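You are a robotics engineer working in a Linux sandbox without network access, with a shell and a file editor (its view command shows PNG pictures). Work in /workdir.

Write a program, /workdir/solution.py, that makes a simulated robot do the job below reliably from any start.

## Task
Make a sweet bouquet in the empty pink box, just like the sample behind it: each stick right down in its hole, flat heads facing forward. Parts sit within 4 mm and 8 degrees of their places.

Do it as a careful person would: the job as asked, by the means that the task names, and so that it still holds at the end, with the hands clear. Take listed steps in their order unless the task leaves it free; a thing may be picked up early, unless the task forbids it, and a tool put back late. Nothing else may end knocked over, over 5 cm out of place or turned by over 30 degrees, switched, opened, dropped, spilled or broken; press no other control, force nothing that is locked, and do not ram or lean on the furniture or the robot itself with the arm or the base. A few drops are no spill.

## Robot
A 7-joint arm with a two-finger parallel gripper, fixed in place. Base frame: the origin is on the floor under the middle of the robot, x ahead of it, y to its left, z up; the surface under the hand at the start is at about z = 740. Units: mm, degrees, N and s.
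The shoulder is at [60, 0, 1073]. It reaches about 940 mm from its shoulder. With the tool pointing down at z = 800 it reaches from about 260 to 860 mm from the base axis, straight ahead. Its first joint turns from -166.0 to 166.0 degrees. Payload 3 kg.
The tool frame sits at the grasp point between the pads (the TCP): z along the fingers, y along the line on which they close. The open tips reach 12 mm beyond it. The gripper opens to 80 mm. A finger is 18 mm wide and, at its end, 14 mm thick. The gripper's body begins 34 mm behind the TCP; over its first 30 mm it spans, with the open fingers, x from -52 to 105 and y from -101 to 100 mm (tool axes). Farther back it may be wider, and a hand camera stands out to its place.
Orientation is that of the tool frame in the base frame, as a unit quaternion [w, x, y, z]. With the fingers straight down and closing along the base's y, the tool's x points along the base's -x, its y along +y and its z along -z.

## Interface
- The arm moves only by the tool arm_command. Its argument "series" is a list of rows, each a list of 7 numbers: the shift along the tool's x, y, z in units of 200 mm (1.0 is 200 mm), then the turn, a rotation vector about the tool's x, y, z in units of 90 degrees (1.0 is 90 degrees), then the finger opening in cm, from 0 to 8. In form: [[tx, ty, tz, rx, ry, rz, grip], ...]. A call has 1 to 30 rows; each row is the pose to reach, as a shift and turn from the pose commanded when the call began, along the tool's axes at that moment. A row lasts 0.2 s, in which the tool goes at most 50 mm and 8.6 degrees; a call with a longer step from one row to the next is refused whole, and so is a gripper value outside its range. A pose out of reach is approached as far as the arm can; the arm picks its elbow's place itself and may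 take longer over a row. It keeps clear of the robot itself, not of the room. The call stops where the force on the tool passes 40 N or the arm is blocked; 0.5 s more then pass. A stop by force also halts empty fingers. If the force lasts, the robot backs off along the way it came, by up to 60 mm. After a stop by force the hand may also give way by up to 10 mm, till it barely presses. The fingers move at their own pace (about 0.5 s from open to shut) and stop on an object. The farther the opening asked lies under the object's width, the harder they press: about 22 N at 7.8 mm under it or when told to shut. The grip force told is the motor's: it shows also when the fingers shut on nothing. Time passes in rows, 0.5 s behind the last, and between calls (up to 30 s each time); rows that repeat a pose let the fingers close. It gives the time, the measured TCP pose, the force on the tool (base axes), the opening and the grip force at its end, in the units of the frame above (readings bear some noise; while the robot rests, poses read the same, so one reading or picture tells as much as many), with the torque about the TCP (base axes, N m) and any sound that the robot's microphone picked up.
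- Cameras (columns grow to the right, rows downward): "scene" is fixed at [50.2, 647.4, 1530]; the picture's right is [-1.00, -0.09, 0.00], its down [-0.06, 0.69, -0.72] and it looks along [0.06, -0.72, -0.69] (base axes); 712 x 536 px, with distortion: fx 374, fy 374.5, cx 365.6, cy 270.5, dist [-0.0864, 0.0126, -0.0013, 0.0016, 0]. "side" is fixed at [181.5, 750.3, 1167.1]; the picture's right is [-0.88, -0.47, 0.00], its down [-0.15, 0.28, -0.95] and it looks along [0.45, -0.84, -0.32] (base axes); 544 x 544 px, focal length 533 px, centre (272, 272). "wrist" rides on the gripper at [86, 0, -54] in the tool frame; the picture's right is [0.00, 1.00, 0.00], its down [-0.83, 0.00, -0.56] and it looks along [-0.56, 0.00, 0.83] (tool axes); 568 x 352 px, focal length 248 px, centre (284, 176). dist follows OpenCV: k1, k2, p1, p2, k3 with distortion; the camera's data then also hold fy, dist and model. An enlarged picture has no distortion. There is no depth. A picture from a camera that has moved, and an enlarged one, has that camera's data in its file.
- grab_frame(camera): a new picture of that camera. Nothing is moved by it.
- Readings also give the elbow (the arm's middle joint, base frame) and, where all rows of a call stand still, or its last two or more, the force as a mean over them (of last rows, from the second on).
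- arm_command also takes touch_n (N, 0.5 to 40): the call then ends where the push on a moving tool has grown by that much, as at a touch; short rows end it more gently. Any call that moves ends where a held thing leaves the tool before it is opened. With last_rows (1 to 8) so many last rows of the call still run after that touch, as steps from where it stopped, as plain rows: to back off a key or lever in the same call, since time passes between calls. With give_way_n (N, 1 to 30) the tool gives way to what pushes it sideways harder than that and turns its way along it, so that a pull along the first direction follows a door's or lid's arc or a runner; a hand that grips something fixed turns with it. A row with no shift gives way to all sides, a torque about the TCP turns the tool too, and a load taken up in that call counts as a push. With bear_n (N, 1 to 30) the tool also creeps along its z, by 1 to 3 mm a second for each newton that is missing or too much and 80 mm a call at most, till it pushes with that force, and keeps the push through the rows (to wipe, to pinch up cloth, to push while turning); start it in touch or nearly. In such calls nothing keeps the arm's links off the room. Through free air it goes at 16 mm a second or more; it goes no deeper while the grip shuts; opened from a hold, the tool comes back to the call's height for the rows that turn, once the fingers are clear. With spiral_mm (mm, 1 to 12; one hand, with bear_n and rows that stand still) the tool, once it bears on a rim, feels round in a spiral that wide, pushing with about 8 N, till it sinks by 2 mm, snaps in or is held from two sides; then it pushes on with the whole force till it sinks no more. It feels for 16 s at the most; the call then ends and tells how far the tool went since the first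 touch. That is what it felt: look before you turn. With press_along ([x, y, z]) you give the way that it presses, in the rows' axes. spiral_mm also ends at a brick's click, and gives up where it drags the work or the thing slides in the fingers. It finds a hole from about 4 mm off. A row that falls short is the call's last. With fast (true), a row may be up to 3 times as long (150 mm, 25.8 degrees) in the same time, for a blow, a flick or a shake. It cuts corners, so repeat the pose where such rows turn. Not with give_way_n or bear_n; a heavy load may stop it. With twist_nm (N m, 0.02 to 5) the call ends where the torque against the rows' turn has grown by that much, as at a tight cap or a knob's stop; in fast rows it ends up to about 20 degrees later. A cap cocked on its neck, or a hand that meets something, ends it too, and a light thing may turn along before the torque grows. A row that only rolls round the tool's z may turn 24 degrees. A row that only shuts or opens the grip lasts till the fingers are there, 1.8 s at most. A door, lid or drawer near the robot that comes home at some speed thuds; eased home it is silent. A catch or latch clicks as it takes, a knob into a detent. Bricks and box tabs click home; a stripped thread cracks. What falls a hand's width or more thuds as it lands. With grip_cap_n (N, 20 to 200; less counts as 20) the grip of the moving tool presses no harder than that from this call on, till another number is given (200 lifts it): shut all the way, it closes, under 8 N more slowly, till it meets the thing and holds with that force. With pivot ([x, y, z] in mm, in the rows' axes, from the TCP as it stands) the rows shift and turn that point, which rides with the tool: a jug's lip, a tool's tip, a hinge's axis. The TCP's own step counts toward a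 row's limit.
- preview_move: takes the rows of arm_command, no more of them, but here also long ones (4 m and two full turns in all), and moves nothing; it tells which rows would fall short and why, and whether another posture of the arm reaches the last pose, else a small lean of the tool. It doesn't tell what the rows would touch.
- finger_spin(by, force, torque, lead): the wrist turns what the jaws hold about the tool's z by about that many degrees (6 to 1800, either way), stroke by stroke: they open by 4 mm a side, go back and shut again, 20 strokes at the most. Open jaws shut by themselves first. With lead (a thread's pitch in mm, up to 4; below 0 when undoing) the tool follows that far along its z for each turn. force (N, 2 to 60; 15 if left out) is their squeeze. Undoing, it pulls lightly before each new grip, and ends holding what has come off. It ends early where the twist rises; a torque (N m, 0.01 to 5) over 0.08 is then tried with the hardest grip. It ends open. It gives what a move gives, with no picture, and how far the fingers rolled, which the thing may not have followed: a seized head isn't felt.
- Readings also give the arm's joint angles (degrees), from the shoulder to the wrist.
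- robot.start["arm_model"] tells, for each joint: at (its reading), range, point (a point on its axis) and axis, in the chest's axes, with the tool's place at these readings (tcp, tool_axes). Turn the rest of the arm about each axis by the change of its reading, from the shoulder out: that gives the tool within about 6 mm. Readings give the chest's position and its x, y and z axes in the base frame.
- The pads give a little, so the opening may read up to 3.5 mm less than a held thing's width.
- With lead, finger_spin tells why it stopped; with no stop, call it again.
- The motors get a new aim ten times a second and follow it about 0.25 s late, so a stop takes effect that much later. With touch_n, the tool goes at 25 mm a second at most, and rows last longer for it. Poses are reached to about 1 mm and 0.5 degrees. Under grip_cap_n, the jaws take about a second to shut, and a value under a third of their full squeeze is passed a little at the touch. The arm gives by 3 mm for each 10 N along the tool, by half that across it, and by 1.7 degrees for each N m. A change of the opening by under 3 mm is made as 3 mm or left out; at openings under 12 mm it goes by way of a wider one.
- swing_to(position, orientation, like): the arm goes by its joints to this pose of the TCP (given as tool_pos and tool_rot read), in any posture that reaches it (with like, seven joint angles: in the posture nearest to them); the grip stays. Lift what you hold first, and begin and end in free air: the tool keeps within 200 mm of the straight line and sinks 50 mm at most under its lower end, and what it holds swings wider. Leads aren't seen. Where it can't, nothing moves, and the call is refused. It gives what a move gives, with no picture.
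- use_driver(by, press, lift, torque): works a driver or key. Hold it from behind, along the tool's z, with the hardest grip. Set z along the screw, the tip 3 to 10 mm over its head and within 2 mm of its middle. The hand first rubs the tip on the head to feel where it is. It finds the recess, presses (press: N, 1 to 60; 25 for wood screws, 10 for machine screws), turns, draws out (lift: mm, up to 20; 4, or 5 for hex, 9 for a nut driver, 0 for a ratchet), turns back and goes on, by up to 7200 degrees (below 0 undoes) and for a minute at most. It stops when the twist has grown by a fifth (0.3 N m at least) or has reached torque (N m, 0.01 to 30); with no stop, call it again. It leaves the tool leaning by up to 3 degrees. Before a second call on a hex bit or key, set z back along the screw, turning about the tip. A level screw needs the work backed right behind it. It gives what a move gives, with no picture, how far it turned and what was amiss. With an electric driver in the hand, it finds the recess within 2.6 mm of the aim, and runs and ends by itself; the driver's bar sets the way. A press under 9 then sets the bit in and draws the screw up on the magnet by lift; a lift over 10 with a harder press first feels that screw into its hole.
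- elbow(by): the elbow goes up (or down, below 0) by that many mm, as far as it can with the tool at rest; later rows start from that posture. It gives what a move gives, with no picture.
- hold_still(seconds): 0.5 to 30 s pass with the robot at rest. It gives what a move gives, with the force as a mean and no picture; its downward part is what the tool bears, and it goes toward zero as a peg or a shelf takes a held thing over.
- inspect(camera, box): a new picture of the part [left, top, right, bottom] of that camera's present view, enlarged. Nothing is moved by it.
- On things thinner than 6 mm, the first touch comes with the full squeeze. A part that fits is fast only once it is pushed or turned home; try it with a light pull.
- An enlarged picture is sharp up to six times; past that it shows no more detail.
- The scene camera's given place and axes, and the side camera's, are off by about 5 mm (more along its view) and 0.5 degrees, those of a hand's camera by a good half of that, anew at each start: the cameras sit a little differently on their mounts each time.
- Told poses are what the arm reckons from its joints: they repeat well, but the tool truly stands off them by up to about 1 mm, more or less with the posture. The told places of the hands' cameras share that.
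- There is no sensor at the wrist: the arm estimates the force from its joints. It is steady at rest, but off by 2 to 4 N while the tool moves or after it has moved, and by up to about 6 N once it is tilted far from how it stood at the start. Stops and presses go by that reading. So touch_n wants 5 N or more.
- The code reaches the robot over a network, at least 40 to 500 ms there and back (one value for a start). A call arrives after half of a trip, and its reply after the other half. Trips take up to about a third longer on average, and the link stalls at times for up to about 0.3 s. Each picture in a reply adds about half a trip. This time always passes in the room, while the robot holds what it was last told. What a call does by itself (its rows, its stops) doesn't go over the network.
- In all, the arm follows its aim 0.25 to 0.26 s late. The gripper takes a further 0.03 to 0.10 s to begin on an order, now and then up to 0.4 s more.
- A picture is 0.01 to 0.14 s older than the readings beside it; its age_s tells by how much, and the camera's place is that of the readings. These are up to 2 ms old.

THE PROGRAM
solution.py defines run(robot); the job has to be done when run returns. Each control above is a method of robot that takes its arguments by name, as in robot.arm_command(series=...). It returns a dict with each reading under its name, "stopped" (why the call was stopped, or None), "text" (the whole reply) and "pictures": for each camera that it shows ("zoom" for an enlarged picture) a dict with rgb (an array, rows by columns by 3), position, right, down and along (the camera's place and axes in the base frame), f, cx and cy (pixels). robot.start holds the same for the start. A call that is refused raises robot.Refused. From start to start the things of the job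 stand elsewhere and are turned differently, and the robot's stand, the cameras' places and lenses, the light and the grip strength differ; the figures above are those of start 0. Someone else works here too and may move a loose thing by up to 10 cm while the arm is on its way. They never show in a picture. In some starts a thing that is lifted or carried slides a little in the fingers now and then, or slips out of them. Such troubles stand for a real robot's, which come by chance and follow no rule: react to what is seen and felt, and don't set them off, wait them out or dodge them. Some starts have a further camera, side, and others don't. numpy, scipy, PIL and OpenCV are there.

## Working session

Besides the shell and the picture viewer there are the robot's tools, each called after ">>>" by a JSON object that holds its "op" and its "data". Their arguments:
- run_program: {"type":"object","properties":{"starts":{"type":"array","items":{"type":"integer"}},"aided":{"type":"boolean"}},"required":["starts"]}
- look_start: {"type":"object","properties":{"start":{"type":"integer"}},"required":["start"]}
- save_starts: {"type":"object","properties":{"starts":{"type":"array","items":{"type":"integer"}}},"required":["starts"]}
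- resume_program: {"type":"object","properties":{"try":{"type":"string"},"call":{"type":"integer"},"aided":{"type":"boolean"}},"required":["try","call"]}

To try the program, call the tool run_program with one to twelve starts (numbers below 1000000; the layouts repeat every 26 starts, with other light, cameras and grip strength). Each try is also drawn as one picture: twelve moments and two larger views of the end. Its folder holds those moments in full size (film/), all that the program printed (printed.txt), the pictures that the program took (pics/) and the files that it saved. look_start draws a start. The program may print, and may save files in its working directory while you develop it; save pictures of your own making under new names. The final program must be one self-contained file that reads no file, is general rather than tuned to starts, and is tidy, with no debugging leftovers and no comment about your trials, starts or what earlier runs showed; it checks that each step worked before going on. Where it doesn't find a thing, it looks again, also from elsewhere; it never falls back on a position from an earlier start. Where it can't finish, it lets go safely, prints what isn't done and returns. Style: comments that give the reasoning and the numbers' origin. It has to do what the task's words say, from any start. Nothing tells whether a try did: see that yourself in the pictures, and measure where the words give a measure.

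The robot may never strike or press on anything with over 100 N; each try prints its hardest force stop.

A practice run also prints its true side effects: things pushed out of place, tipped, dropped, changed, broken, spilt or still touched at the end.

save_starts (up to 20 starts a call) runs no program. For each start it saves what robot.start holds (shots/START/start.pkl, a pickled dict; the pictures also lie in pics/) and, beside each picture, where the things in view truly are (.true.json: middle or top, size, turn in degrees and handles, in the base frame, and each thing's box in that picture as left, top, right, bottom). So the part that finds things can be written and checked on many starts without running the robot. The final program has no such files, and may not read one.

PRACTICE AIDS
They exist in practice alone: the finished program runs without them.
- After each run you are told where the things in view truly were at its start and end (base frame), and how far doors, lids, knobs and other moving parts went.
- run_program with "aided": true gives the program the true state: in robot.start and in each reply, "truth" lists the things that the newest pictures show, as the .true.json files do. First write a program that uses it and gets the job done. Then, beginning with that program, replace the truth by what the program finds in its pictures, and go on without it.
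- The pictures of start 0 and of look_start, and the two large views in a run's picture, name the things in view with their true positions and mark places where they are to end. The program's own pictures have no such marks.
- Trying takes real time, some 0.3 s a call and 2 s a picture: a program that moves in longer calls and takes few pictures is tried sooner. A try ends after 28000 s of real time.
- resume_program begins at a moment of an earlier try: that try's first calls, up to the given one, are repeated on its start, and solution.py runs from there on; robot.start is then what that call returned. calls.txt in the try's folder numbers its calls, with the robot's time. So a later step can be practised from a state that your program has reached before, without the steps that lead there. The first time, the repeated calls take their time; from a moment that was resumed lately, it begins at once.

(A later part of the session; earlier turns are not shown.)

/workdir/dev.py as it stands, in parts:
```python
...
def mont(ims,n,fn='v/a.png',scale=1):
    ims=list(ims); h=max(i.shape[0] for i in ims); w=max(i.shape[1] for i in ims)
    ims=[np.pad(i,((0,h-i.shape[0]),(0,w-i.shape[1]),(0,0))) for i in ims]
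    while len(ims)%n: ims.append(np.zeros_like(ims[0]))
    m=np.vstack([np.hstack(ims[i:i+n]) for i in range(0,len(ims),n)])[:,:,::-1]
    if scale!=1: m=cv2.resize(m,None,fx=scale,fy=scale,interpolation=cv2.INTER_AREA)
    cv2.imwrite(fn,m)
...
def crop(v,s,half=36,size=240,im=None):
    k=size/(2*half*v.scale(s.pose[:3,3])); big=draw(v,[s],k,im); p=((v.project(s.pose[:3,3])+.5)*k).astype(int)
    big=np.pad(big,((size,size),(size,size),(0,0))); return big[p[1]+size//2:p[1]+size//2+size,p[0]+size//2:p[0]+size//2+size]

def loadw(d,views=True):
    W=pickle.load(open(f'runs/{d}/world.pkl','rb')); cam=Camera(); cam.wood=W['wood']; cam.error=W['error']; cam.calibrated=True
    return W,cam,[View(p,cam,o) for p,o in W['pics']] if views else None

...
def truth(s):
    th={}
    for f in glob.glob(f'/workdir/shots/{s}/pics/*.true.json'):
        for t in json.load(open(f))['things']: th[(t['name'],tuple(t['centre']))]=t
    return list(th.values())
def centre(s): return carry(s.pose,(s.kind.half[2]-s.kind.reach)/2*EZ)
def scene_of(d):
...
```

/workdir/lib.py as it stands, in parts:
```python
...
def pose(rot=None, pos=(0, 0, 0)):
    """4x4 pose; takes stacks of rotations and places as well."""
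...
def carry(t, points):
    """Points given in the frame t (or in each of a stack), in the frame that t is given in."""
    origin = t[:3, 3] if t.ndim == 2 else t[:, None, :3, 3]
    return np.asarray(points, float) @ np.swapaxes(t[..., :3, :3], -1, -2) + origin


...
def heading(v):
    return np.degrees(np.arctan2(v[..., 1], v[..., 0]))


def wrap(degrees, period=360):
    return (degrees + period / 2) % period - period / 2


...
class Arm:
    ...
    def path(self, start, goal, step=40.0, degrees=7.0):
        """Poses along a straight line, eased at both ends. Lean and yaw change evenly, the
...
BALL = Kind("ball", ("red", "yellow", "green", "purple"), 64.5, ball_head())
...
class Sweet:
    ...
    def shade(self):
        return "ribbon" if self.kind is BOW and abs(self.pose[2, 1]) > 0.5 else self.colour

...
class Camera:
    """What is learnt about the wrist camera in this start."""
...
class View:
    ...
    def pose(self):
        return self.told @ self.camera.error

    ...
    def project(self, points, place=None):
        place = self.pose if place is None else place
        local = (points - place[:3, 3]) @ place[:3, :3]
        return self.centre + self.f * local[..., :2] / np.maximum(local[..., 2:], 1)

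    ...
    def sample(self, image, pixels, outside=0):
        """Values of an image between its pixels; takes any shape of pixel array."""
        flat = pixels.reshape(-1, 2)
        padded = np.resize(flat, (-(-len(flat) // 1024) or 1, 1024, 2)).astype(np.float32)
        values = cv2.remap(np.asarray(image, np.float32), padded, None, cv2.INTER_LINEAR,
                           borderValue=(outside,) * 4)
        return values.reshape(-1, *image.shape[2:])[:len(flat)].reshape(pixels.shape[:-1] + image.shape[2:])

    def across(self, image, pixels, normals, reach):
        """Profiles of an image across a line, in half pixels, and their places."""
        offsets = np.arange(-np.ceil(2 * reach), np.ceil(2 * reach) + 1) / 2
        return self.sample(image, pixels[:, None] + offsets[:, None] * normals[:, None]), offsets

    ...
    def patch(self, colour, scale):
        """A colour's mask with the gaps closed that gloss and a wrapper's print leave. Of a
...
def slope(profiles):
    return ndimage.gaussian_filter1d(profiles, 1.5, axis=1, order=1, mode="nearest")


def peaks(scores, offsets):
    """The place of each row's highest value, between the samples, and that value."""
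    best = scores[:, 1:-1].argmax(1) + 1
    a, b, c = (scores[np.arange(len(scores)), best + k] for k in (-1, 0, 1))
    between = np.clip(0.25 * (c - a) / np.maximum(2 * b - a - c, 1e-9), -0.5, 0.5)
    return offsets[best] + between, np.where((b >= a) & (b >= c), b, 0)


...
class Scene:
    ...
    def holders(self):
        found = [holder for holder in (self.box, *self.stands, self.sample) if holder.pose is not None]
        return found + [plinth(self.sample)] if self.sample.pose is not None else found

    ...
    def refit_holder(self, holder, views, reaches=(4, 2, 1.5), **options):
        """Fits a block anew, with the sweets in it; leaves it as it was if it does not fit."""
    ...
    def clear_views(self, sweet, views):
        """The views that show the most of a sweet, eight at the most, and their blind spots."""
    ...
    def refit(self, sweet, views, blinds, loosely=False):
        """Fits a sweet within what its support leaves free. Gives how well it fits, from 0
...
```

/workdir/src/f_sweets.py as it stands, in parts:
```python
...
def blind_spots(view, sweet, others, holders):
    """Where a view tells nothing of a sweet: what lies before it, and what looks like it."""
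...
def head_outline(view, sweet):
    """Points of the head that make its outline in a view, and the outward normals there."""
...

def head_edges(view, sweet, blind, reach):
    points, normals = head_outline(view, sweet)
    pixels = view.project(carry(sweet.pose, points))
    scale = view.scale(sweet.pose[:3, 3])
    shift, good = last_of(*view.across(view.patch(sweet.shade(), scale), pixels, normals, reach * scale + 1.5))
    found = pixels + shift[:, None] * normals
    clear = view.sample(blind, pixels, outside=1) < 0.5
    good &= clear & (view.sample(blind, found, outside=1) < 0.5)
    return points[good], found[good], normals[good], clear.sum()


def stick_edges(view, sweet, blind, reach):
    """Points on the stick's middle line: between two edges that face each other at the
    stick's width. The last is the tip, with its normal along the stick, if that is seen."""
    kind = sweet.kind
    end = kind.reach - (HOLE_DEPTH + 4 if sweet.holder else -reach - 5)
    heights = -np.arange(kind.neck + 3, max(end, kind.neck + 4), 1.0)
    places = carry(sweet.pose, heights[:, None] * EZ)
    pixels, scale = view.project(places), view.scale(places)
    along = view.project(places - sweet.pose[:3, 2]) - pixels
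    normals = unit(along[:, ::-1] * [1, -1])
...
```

View /workdir/v/a.png

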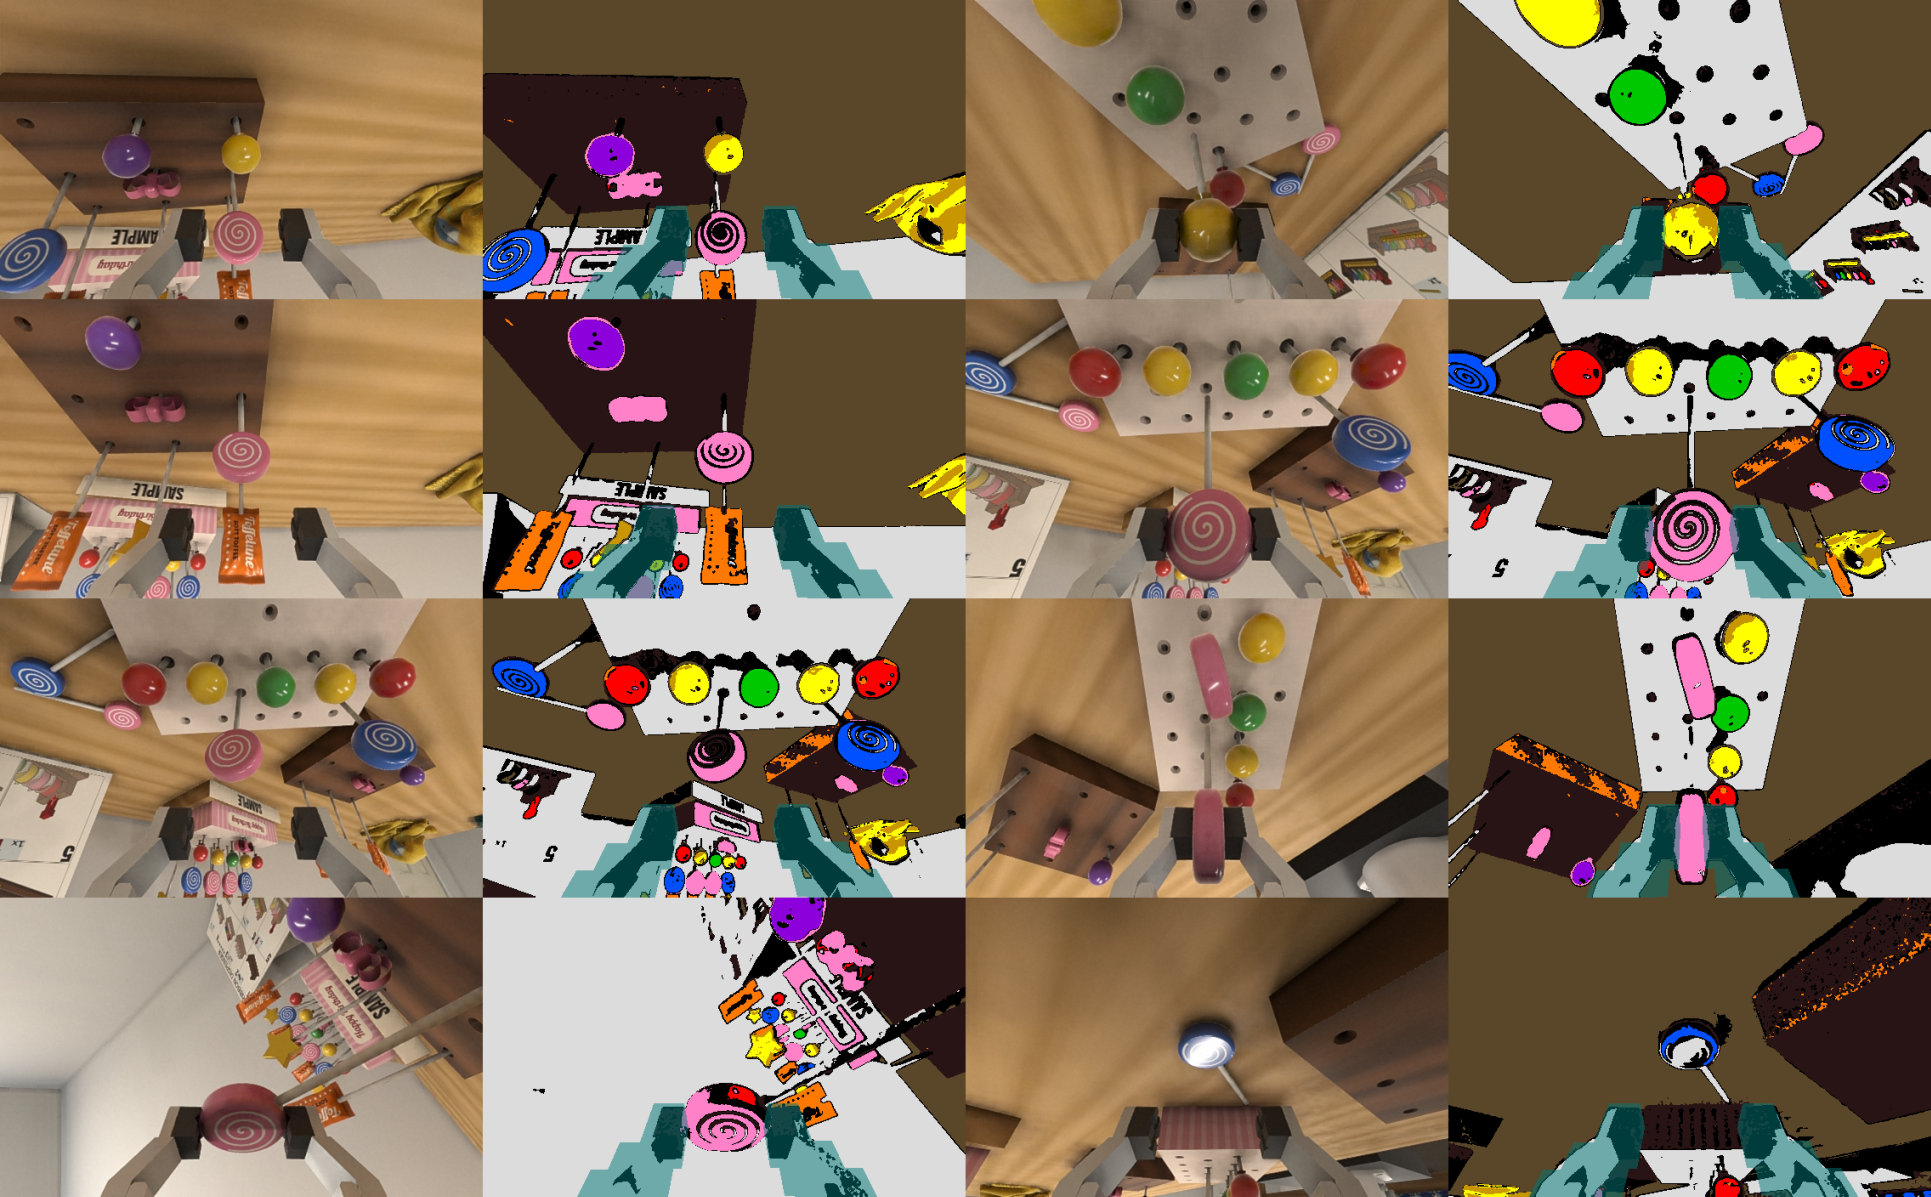

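```bash
cd /workdir && cp src/f_sweets.py v/f_sweets_old.py && cat > evalfit.py <<'E'
import sys; sys.path.insert(0,'/workdir')
from dev import *
# single hover views of run 012 against the truth, then multi-view fits of the surveys
sc,W=scene_of('012_start0'); E=pickle.load(open('runs/012_start0/end.pkl','rb')); cam=Camera(); cam.wood=E['wood']; cam.error=E['error']
T=truth(0); ims=[]
for i in (26,30,34,38,42,46,50,54,62,66):
    v=View(E['pics'][i][0],cam,E['pics'][i][1]); tgt=carry(v.tool,(0,0,63.))
    s=min(sc.sweets,key=lambda s:np.linalg.norm(s.pose[:3,3]-tgt)); t=min(T,key=lambda t:np.linalg.norm(t['centre']-centre(s)))
    b=s.pose
    if s.holder: sc.refit_holder(s.holder,[v])
    q=sc.refit(s,[v],[blind_spots(v,s,sc.sweets+sc.pattern,sc.holders())])
    print(i,s,'q',round(q,2),'err',centre(s)-t['centre'],'yaw',[round(wrap(heading(p[:3,0])-t['yaw'],180),1) for p in (b,s.pose)] if s.kind is not BALL else '')
    ims.append(crop(v,s,36,300)); sc.sweets.remove(s)
mont(ims,5)
for d in sys.argv[1:]:
    sc,W=scene_of(d); _,cam,views=loadw(d); T=truth(int(d.split('start')[1])%26); E=[];Y=[];Q=[]
    for s in sc.sweets:
        if s.colour=='purple' or s.quality<.33: continue
        q=sc.refit(s,*sc.clear_views(s,views),loosely=True); t=min([t for t in T if t['name'].startswith(s.kind.name)],key=lambda t:np.linalg.norm(t['centre']-centre(s)))
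        E.append(centre(s)-t['centre']); Q.append(q)
        if s.kind is not BALL and s.holder: Y.append(wrap(heading(s.pose[:3,0])-t['yaw'],180))
    print(d,'bias',np.mean(E,0),'sd',np.std(E,0),'yaw',np.array(Y),'q',np.round(100*np.sort(Q)[[0,1,2,len(Q)//2]]))
E
python3 evalfit.py 010_start0 010_start2 011_start14 011_start11
python3 - <<'E'
p='/workdir/src/f_sweets.py'; s=open(p).read()
a=s.index('def head_edges'); b=s.index('def stick_edges')
s=s[:a]+'''def head_edges(view, sweet, blind, reach):
    """The sharpest steps of colour near the head's outline that have none of its colour just
    beyond them. The colour itself may end up to 3 mm sooner, where the rim is glossy."""
    points, normals = head_outline(view, sweet)
    pixels = view.project(carry(sweet.pose, points))
    scale = view.scale(sweet.pose[:3, 3])
    band = int(2 * max(3 * scale, 2))
    own, offsets = view.across(view.patch(sweet.shade(), scale), pixels, normals, reach * scale + 1 + band / 2)
    steps = np.linalg.norm(slope(view.across(view.log, pixels, normals, offsets[-1])[0]), axis=-1)
    sums = np.cumsum(own, axis=1) / band
    within, beyond = sums[:, band:-band] - sums[:, :-2 * band], sums[:, 2 * band:] - sums[:, band:-band]
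    scores = np.sqrt(steps[:, band:-band]) * (0.3 + np.minimum(within, 0.4)) * np.minimum(1.2 - beyond, 1)
    shift, strength = peaks(scores, offsets[band:-band])
    found = pixels + shift[:, None] * normals
    clear = view.sample(blind, pixels, outside=1) < 0.5
    good = clear & (strength > 0.07) & (view.sample(blind, found, outside=1) < 0.5)
    return points[good], found[good], normals[good], clear.sum()


'''+s[b:]
open(p,'w').write(s)
E
python3 evalfit.py 010_start0 010_start2 011_start14 011_start11
```

```text
26 green ball q 0.98 err [ 0.8 -0.2 -0.5] yaw 
30 red ball q 0.62 err [ 2.1 -0.1 -0.8] yaw 
34 yellow ball q 0.8 err [ 1.4 -0.9 -0.6] yaw 
38 red ball q 0.55 err [ 0.3 -0.3 -0.5] yaw 
42 yellow ball q 0.52 err [-0.4 -0.1 -0.1] yaw 
46 blue swirl q 0.77 err [-1.2 -0.1  0.4] yaw [np.float64(0.6), np.float64(-2.9)]
50 pink swirl q 0.7 err [-1.1 -0.1 -0.2] yaw [np.float64(0.2), np.float64(-10.0)]
54 pink swirl q 0.68 err [0.3 1.1 0.1] yaw [np.float64(-0.0), np.float64(-0.0)]
62 gold star q 0.81 err [-0.   1.1 -0. ] yaw [np.float64(0.1), np.float64(-0.7)]
66 blue swirl q 0.07 err [0.5 1.1 0.1] yaw [np.float64(0.0), np.float64(0.7)]
010_start0 bias [0.1 0.  0. ] sd [0.5 0.4 0.6] yaw [-0.9 -0.1 -0.6  0.4 -1.8 -0.3 -0.9 -1.8] q [35. 46. 47. 68.]
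010_start2 bias [-0.2  0.8  0.6] sd [0.8 0.5 0.7] yaw [-0.2  0.4  1.1  1.4 -0.2  1.3] q [51. 51. 53. 67.]
011_start14 bias [-1.2  0.9  1.4] sd [1.  0.4 0.5] yaw [ 0.2  0.1  0.6 -0.   0.1 -1.3 -1.  -3.7] q [36. 46. 54. 65.]
011_start11 bias [ 0.7  0.1 -0.1] sd [0.4 0.5 0.7] yaw [ 0.6 -1.6 -1.3  0.5 -1.2  1.5] q [34. 48. 50. 74.]
26 green ball q 1.0 err [ 0.7 -0.3 -0.6] yaw 
30 red ball q 0.81 err [ 2.1  0.4 -0.4] yaw 
34 yellow ball q 1.0 err [ 1.4 -0.5 -0.4] yaw 
38 red ball q 0.66 err [ 0.5 -0.4 -0.3] yaw 
42 yellow ball q 0.73 err [-0.1 -0.2  0.2] yaw 
46 blue swirl q 0.82 err [-0.8  0.2  0.6] yaw [np.float64(0.6), np.float64(-3.6)]
50 pink swirl q 0.95 err [-0.7  0.2 -0. ] yaw [np.float64(0.2), np.float64(0.6)]
54 pink swirl q 0.62 err [0.3 0.8 0.1] yaw [np.float64(-0.0), np.float64(-0.0)]
62 gold star q 0.84 err [ 0.   0.9 -0. ] yaw [np.float64(0.1), np.float64(-1.0)]
66 blue swirl q 0.17 err [0.6 0.5 0.1] yaw [np.float64(0.0), np.float64(-0.3)]
010_start0 bias [0.1 0.1 0. ] sd [0.5 0.4 0.7] yaw [-1.3 -0.5 -1.2 -0.1 -1.1  0.4  0.4 -3.5] q [50. 56. 58. 73.]
010_start2 bias [-0.2  0.7  0.7] sd [0.9 0.6 0.8] yaw [-0.3  0.1 -0.3  1.7  0.1 -0.7] q [63. 63. 63. 73.]
011_start14 bias [-1.3  0.8  1.4] sd [1.1 0.4 0.6] yaw [ 0.6 -0.1  0.7  0.2  0.6 -0.9 -0.4 -3.8] q [51. 54. 63. 71.]
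011_start11 bias [ 0.7  0.1 -0.1] sd [0.3 0.6 0.6] yaw [ 0.5 -1.7 -0.6  0.2 -0.3 -0.3] q [53. 58. 58. 77.]
```

View /workdir/v/a.png

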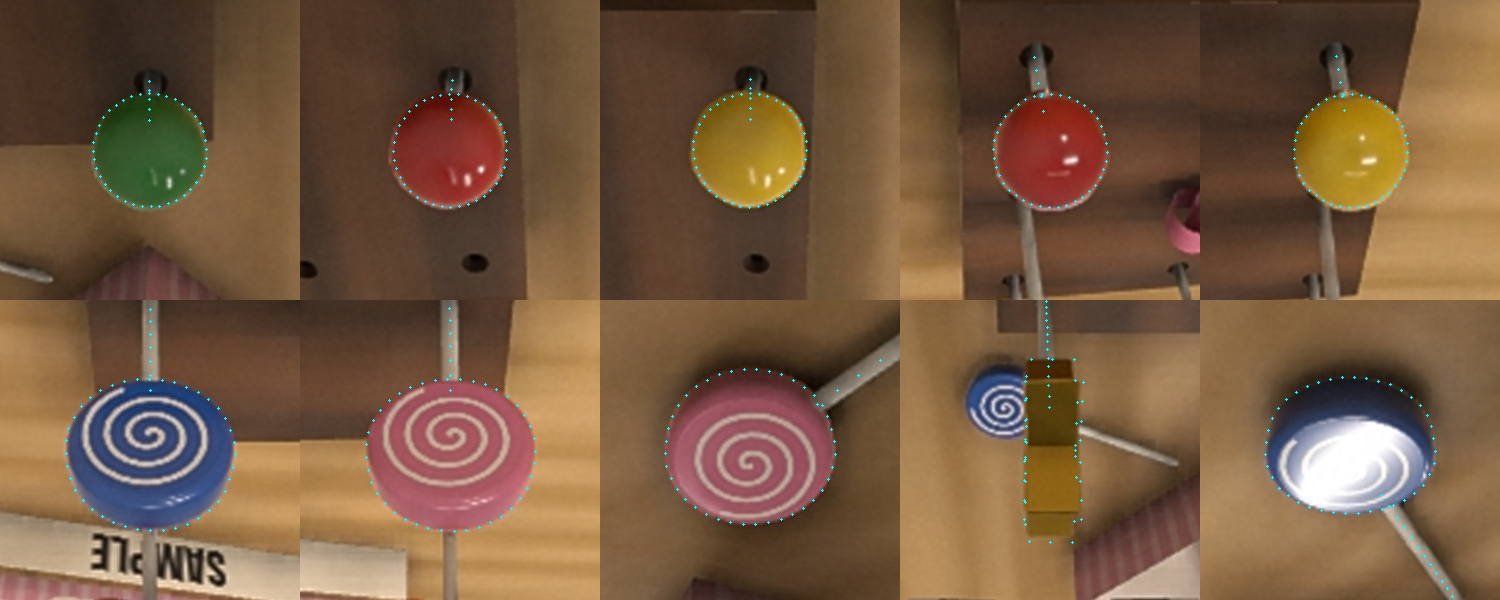

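```bash
cd /workdir && ls && wc -l src/*.py && cat mk.sh
```

```text
__pycache__
base.py
col.py
dev.py
evalfit.py
exp_survey.py
exp_work.py
gm.py
handview.py
he14.npy
lib.py
lib0.py
meas1.py
meas2.py
mk.sh
mont.py
mos.py
pics
plansim.py
runs
shots
solution.py
src
start0
t.py
t0.py
tab.py
v
   96 src/a_geom.py
  129 src/b_arm.py
  176 src/c_things.py
  178 src/d_view.py
  200 src/e_find.py
  230 src/f_sweets.py
  156 src/g_room.py
  318 src/h_scene.py
  347 src/i_plan.py
  132 src/j_work.py
 1962 total
#!/bin/bash
cd /workdir; cat src/*.py $1 > solution.py; python3 -m py_compile solution.py && wc -l solution.py
```

```bash
cd /workdir && cat src/a_geom.py src/b_arm.py src/c_things.py
```

```text
import functools
import itertools
from collections import Counter

import cv2
import numpy as np
from scipy import ndimage
from scipy.optimize import least_squares
from scipy.spatial import cKDTree
from scipy.spatial.transform import Rotation

# ---------------------------------------------------------------- geometry

EX, EY, EZ = np.eye(3)
DOWN = np.diag([-1.0, 1.0, -1.0])       # fingers down, closing along the base's y


def unit(v):
    v = np.asarray(v, float)
    return v / np.maximum(np.linalg.norm(v, axis=-1, keepdims=True), 1e-9)


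def turn(vector):
    """Rotation matrix of a rotation vector in degrees."""
    return Rotation.from_rotvec(vector, degrees=True).as_matrix()


def turn_of(matrix):
    return Rotation.from_matrix(matrix).as_rotvec(degrees=True)


def pose(rot=None, pos=(0, 0, 0)):
    """4x4 pose; takes stacks of rotations and places as well."""
    rot = np.eye(3) if rot is None else np.asarray(rot, float)
    pos = np.asarray(pos, float)
    out = np.zeros(np.broadcast_shapes(rot.shape[:-2], pos.shape[:-1]) + (4, 4))
    out[..., :3, :3], out[..., :3, 3], out[..., 3, 3] = rot, pos, 1
    return out


def inverse(t):
    rot = np.swapaxes(t[..., :3, :3], -1, -2)
    return pose(rot, -(rot @ t[..., :3, 3:])[..., 0])


def carry(t, points):
    """Points given in the frame t (or in each of a stack), in the frame that t is given in."""
    origin = t[:3, 3] if t.ndim == 2 else t[:, None, :3, 3]
    return np.asarray(points, float) @ np.swapaxes(t[..., :3, :3], -1, -2) + origin


def shifted(t, by):
    return pose(t[..., :3, :3], t[..., :3, 3] + by)


def backed(tool, by):
    """A tool pose drawn back along its fingers."""
    return shifted(tool, -by * tool[..., :3, 2])


def frame_of(z, y, origin=(0, 0, 0)):
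    """The frame with this z axis whose y axis is nearest to the given one."""
    z, x = np.broadcast_arrays(unit(z), unit(np.cross(y, z)))
    return pose(np.stack([x, np.cross(z, x), z], -1), origin)


def angle_between(a, b):
    return np.degrees(np.arccos(np.clip((unit(a) * unit(b)).sum(-1), -1, 1)))


def heading(v):
    return np.degrees(np.arctan2(v[..., 1], v[..., 0]))


def wrap(degrees, period=360):
    return (degrees + period / 2) % period - period / 2


def swing(a, b):
    """The shortest rotation that takes direction a to direction b."""
    return turn(unit(np.cross(a, b)) * np.asarray(angle_between(a, b))[..., None])


def lean_and_yaw(rot):
    """A tool orientation as a yaw about the vertical, then a lean (rotation vector)."""
    lean = swing(-EZ, rot[..., :, 2])
    return turn_of(lean), heading(-(np.swapaxes(lean, -1, -2) @ rot)[..., :, 0])


def lattice(*axes):
    return np.stack(np.meshgrid(*axes, indexing="ij"), -1).reshape(-1, len(axes))


def span(low, high, step):
    return np.linspace(low, high, max(2, int(np.ceil((high - low) / step)) + 1))


# ---------------------------------------------------------------- the arm

class Kinematics:
    """The arm's model as the robot tells it, for many postures at once."""

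    def __init__(self, start):
        model = start["arm_model"]
        chest = pose(np.array(start["chest axes"]).T, start["chest position"])
        self.at = np.array(model["at"])
        self.low, self.high = np.array(model["range"]).T
        self.points = carry(chest, model["point"])
        self.axes = unit(np.array(model["axis"]) @ chest[:3, :3].T)
        self.tool = chest @ pose(np.array(model["tool_axes"]).T, model["tcp"])
        self.cross = [np.cross(np.eye(3), axis) for axis in self.axes]

    def forward(self, q):
        """Tool poses, and a point on and the direction of each joint's axis."""
        rot, pos = np.tile(np.eye(3), (len(q), 1, 1)), np.zeros((len(q), 3))
        points, axes = [], []
        for i, k in enumerate(self.cross):
            a = np.radians(q[:, i] - self.at[i])[:, None, None]
            points.append(rot @ self.points[i] + pos)
            axes.append(rot @ self.axes[i])
            rot = rot @ (np.eye(3) + np.sin(a) * k + (1 - np.cos(a)) * (k @ k))
            pos = points[-1] - rot @ self.points[i]
        return pose(rot, pos) @ self.tool, np.stack(points, 1), np.stack(axes, 1)

    def solve(self, goals, q, steps=4):
        """Damped steps from the postures q toward the goals, with the upper arm drawn to
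        its unrolled posture as the robot does it. Gives the postures and what is left."""
        q = np.array(q, float)
        for step in range(steps + 1):
            tool, points, axes = self.forward(q)
            spin = turn_of(goals[:, :3, :3] @ np.swapaxes(tool[:, :3, :3], 1, 2))
            miss = np.c_[(goals - tool)[:, :3, 3] / 300, np.radians(spin)]
            if step == steps:
                return q, 300 * np.linalg.norm(miss, axis=1)
            jac = np.concatenate([np.cross(axes, tool[:, None, :3, 3] - points) / 300, axes], 2)
            pull = np.zeros_like(q)
            pull[:, 2] = -0.1 * np.radians(q[:, 2]) * (step < steps - 2)
            normal = np.swapaxes(jac, 1, 2) @ jac + 1e-3 * np.eye(6)
            rest = miss - (pull[:, None] @ jac)[:, 0]
            change = np.degrees(pull + (jac @ np.linalg.solve(normal, rest[..., None]))[..., 0])
            change /= np.maximum(1, np.abs(change).max(1, keepdims=True) / 25)
            q = np.clip(q + change, self.low, self.high)

    def posture(self, goals):
        """The elbow-up posture for each tool pose, and how many degrees it keeps from the
        joints' limits (below zero where the pose is out of reach)."""
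        bearing = heading(goals[:, :3, 3] - 210 * goals[:, :3, 2] - self.points[0])
        roll = bearing - lean_and_yaw(goals[:, :3, :3])[1]
        middle = (self.low[6] + self.high[6]) / 2
        q = np.tile([0.0, 20, 0, 105, 0, 55, 0], (len(goals), 1))
        q[:, 0], q[:, 6] = bearing, middle + wrap(roll - middle)
        q, miss = self.solve(goals, q, 14)
        room = np.minimum(q - self.low, self.high - q)
        room[:, 3] = np.minimum(room[:, 3], q[:, 3] - 27)   # the arm is stretched at 27 degrees
        return q, np.where(miss < 1, room.min(1), -1)


class Arm:
    """Moves the tool to poses in the base frame and keeps track of the commanded pose."""

    def __init__(self, robot):
        self.robot = robot
        self.model = Kinematics(robot.start)
        self.reading = robot.start
        self.aim = self.measured()
        self.opening = 80.0
        self.load = None

    def measured(self):
        w, x, y, z = self.reading["tool_rot"]
        return pose(Rotation.from_quat([x, y, z, w]).as_matrix(), self.reading["tool_pos"])

    def joints(self):
        return np.array(self.reading["joint angles"], float)

    def width(self):
        return self.reading["gripper_width"]

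    def span(self):
        """How far apart the fingers are or are about to be."""
        return max(self.opening, self.width())

    def grip(self, opening):
        self.opening = min(opening, 80.0)
        self.follow([self.aim])

    def rows(self, poses):
        local = inverse(self.aim) @ np.asarray(poses)
        grip = np.full(len(local), self.opening / 10)
        return np.c_[local[:, :3, 3] / 200, turn_of(local[:, :3, :3]) / 90, grip].tolist()

    def path(self, start, goal, step=40.0, degrees=7.0):
        """Poses along a straight line, eased at both ends. Lean and yaw change evenly, the
        yaw that way round which keeps the last joint inside its range."""
        ends = np.array([start, goal])
        lean, yaw = lean_and_yaw(ends[:, :3, :3])
        change = wrap(yaw[1] - yaw[0])
        shift = goal[:3, 3] - start[:3, 3]
        if np.abs(turn_of(start[:3, :3].T @ goal[:3, :3])).max() > 5 or np.linalg.norm(shift) > 80:
            q = self.model.posture(ends)[0]
            wanted = (q[1, 0] - q[0, 0]) - (q[1, 6] - q[0, 6])
            change = wanted + wrap(change - wanted)
        count = max(np.linalg.norm(shift) / step, (np.linalg.norm(lean[1] - lean[0]) + abs(change)) / degrees)
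        ramp = np.arange(np.ceil(count) + 2) + 1
        s = np.cumsum(np.minimum(np.minimum(ramp, ramp[::-1]), 3))[:, None]
        s = s / s[-1]
        rot = turn(lean[0] + s * (lean[1] - lean[0])) @ turn((yaw[0] + s * change) * EZ) @ DOWN
        return pose(rot, start[:3, 3] + s * shift)

    def follow(self, poses, **options):
        """Runs through the poses; tells whether the last one was reached. After a stop, or
        a row that fell short, the robot counts on from where the tool stands."""
        for first in range(0, len(poses), 30):
            part = poses[first:first + 30]
            self.reading = self.robot.arm_command(series=self.rows(part), **options)
            short = any(key.startswith("out of reach") for key in self.reading)
            if self.reading["stopped"] or short:
                self.aim = self.measured()
                return False
            self.aim = np.array(part[-1])
        return True

    def move(self, goal, step=40.0, **options):
        return self.follow(self.path(self.aim, goal, step), **options)


# ---------------------------------------------------------------- the things of the job
# All sizes are in mm and were measured on the kit itself in enlarged pictures.

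TABLE_Z = 740.0             # told; the calibration on the box refines it
REACH = 1020.0              # from the base's axis; nothing farther off can be fetched
STICK_RADIUS = 2.25
HOLE_DEPTH = 30.0
PLINTH_HEIGHT = 34.0        # the sample stands on one
MOUTH_RADIUS = 5.2          # the holes are countersunk


def ring(rx, rz, count=32):
    a = np.arange(count) * 2 * np.pi / count
    return np.c_[rx * np.cos(a), np.zeros(count), rz * np.sin(a)]


def both_faces(points, half):
    return np.r_[points + half * EY, points - half * EY]


def ball_head():
    k = np.arange(300) + 0.5            # a golden-angle spiral covers a sphere evenly
    z = 1 - k / 150
    return [13.6 * np.c_[np.sqrt(1 - z * z) * np.cos(2.4 * k), np.sqrt(1 - z * z) * np.sin(2.4 * k), z]]


def swirl_head():
    layers = [(20, 0), (20, 3), (19.2, 5), (17, 6), (11, 6), (4, 6)]
    return [np.vstack([both_faces(ring(r, r, int(2.4 * r)), half) for r, half in layers])]


def toffee_head():
    """A pillow: full thickness in the middle, flat at the seams."""
    u, v = lattice(span(-1, 1, 0.25), span(-1, 1, 0.15)).T
    half = 0.5 + 6.5 * np.sqrt(1 - u ** 2) * (1 - v ** 2) ** 0.8
    x, z = u * (15.5 + v ** 2), 28.5 * v
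    return [np.r_[np.c_[x, half, z], np.c_[x, -half, z]]]


def star_head():
    """Five kites round the middle."""
    kite = np.array([[0, 0, 0], [-7, 0, 9.7], [0, 0, 24.2], [7, 0, 9.7], [0, 0, 0]])
    kite = np.vstack([kite[:-1] + s * np.diff(kite, axis=0) for s in (0, 0.33, 0.67)])
    return [np.r_[kite, both_faces(kite, 6)] @ turn(72 * k * EY) for k in range(5)]


def bow_head():
    loops = [ring(10, 9, 20) + side * 12.5 * EX for side in (-1, 1)]
    return [np.r_[loop, both_faces(loop, 6.5)] for loop in loops] + [both_faces(ring(4, 7, 8), 8)]


class Kind:
    """A sort of sweet. Its frame is in the middle of the head: z up the stick, y out of the
    flat face. `reach` is the way from there to the stick's tip; the head is given as convex
    parts."""

    def __init__(self, name, colours, reach, parts):
        self.name, self.colours, self.reach, self.parts = name, colours, reach, parts
        head = np.vstack(parts)
        self.head = head[np.unique(np.round(head / 4), axis=0, return_index=True)[1]]
        self.half = np.abs(head).max(0)
        self.tip = -reach * EZ
        self.neck = -head[:, 2].min()
        stick = span(-reach + STICK_RADIUS, -self.neck, 4)[:, None] * EZ
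        # the whole sweet as small balls (x, y, z, radius), for clearances
        self.body = np.r_[np.c_[self.head, np.full(len(self.head), 0.3)],
                          np.c_[stick, np.full(len(stick), STICK_RADIUS)]]


BALL = Kind("ball", ("red", "yellow", "green", "purple"), 64.5, ball_head())
SWIRL = Kind("swirl", ("blue", "pink"), 100.0, swirl_head())
BOW = Kind("bow", ("pink",), 46.0, bow_head())
TOFFEE = Kind("toffee", ("orange",), 141.5, toffee_head())
STAR = Kind("star", ("gold",), 140.0, star_head())
KINDS = (BALL, SWIRL, BOW, TOFFEE, STAR)
SORTS = [(kind, colour) for kind in KINDS for colour in kind.colours]


class Holder:
    """A block with holes. Its frame is in the middle of its top, with -y to the front. A
    hole's frame is in its mouth, with z out of it and y as the holder's."""

    def __init__(self, name, size, holes, shade):
        self.name, self.size, self.shade = name, np.array(size, float), shade
        self.holes = np.array([pose(turn(fan * EY), (x, y, 0)) for x, y, fan in holes])
        self.pose = None

    def seat(self, hole, kind):
        """The pose of a sweet that stands right down in a hole and faces forward."""
        return self.pose @ self.holes[hole] @ pose(pos=(kind.reach - HOLE_DEPTH) * EZ)

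    def distance(self, points):
        """Signed distance from the block."""
        local = (points - self.pose[:3, 3]) @ self.pose[:3, :3] + self.size[2] / 2 * EZ
        return box_distance(np.abs(local) - self.size / 2)

    def corners(self):
        """The four lower corners, then the four upper ones."""
        x, y, z = self.size
        return carry(self.pose, lattice([-z, 0], [-y / 2, y / 2], [-x / 2, x / 2])[:, ::-1])

    def may_hide(self, point, eye):
        """False if both lie outside the same face."""
        local = carry(inverse(self.pose), [point, eye]) + self.size[2] / 2 * EZ
        return not ((local.min(0) > self.size / 2) | (local.max(0) < -self.size / 2)).any()

    def outline(self, step=6.0):
        """Points along the top's rim, with their outward normals."""
        points, normals = [], []
        for axis, side in itertools.product((0, 1), (-1, 1)):
            along = span(-self.size[1 - axis] / 2, self.size[1 - axis] / 2, step)[:, None]
            normal = side * np.eye(3)[axis]
            points.append(normal * self.size / 2 + along * np.eye(3)[1 - axis])
            normals.append(np.tile(normal, (len(along), 1)))
        return np.vstack(points), np.vstack(normals)


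def box_distance(excess):
    """Signed distance from a box, given by how much each coordinate passes its half size."""
    return np.sqrt((np.maximum(excess, 0) ** 2).sum(-1)) + np.minimum(excess.max(-1), 0)


def bouquet_box(name):
    """Each hole as x, y and the angle by which it fans out sideways (the sample's sticks)."""
    rows = {-48: [(0, 0)], -16: [(0, 0), (38, 7), (76, 14)], 16: [(20, 4), (60, 12)],
            47: [(0, 0), (38, 8.7), (76, 17)]}
    holes = sorted({(side * x, y, side * fan) for y, row in rows.items() for x, fan in row
                    for side in (-1, 1)}, key=lambda hole: (hole[1], hole[0]))
    return Holder(name, (210, 132, 45), holes, "white")


def stand():
    holes = [(x, y, 0) for y in (-60, 0, 60) for x in (-74, 0, 74)]
    return Holder("stand", (190, 160, 36), holes, "dark")


def plinth(sample):
    block = Holder("plinth", (236, 158, PLINTH_HEIGHT), [], "wood")
    block.pose = shifted(sample.pose, -sample.size[2] * EZ)
    return block


class Sweet:
    def __init__(self, kind, colour, place, holder=None, hole=None):
        self.kind, self.colour, self.pose = kind, colour, place
        self.holder, self.hole = holder, hole       # where its stick is in, if anywhere
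        self.seen_close = False
        self.amiss = False      # in its hole, but not as it should be

    def __str__(self):
        return f"{self.colour} {self.kind.name}"

    def shade(self):
        return "ribbon" if self.kind is BOW and abs(self.pose[2, 1]) > 0.5 else self.colour

    def body(self):
        return np.c_[carry(self.pose, self.kind.body[:, :3]), self.kind.body[:, 3]]


# The hand as boxes in the tool frame (lower and upper corner): the told sizes, and the rest
# as pictures of the hand show it. A finger's y counts from its pad.
FINGER = np.array([((-9, 0, -8), (9, 14, 12)),
                   ((-10.5, 4, -18), (10.5, 21, -8)),
                   ((-10.5, 8, -34), (10.5, 27, -18))], float)
PALM = np.array([((-22, -103, -120), (22, 105, -34)),       # body and its cable
                 ((-52, -25, -84), (-22, 25, -40)),         # block on the body's back
                 ((68, -14, -78), (106, 14, -35)),          # camera
                 ((22, -7, -96), (72, 7, -56)),             # its bracket
                 ((-33, -50, -100), (33, 50, -65)),         # flange
                 ((10, -80, -145), (80, -10, -100))], float)    # knob on the last link


def box_points(boxes, step):
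    """Points over boxes, their corners among them."""
    return np.vstack([lattice(*[span(*ends, step) for ends in box.T]) for box in boxes])
```

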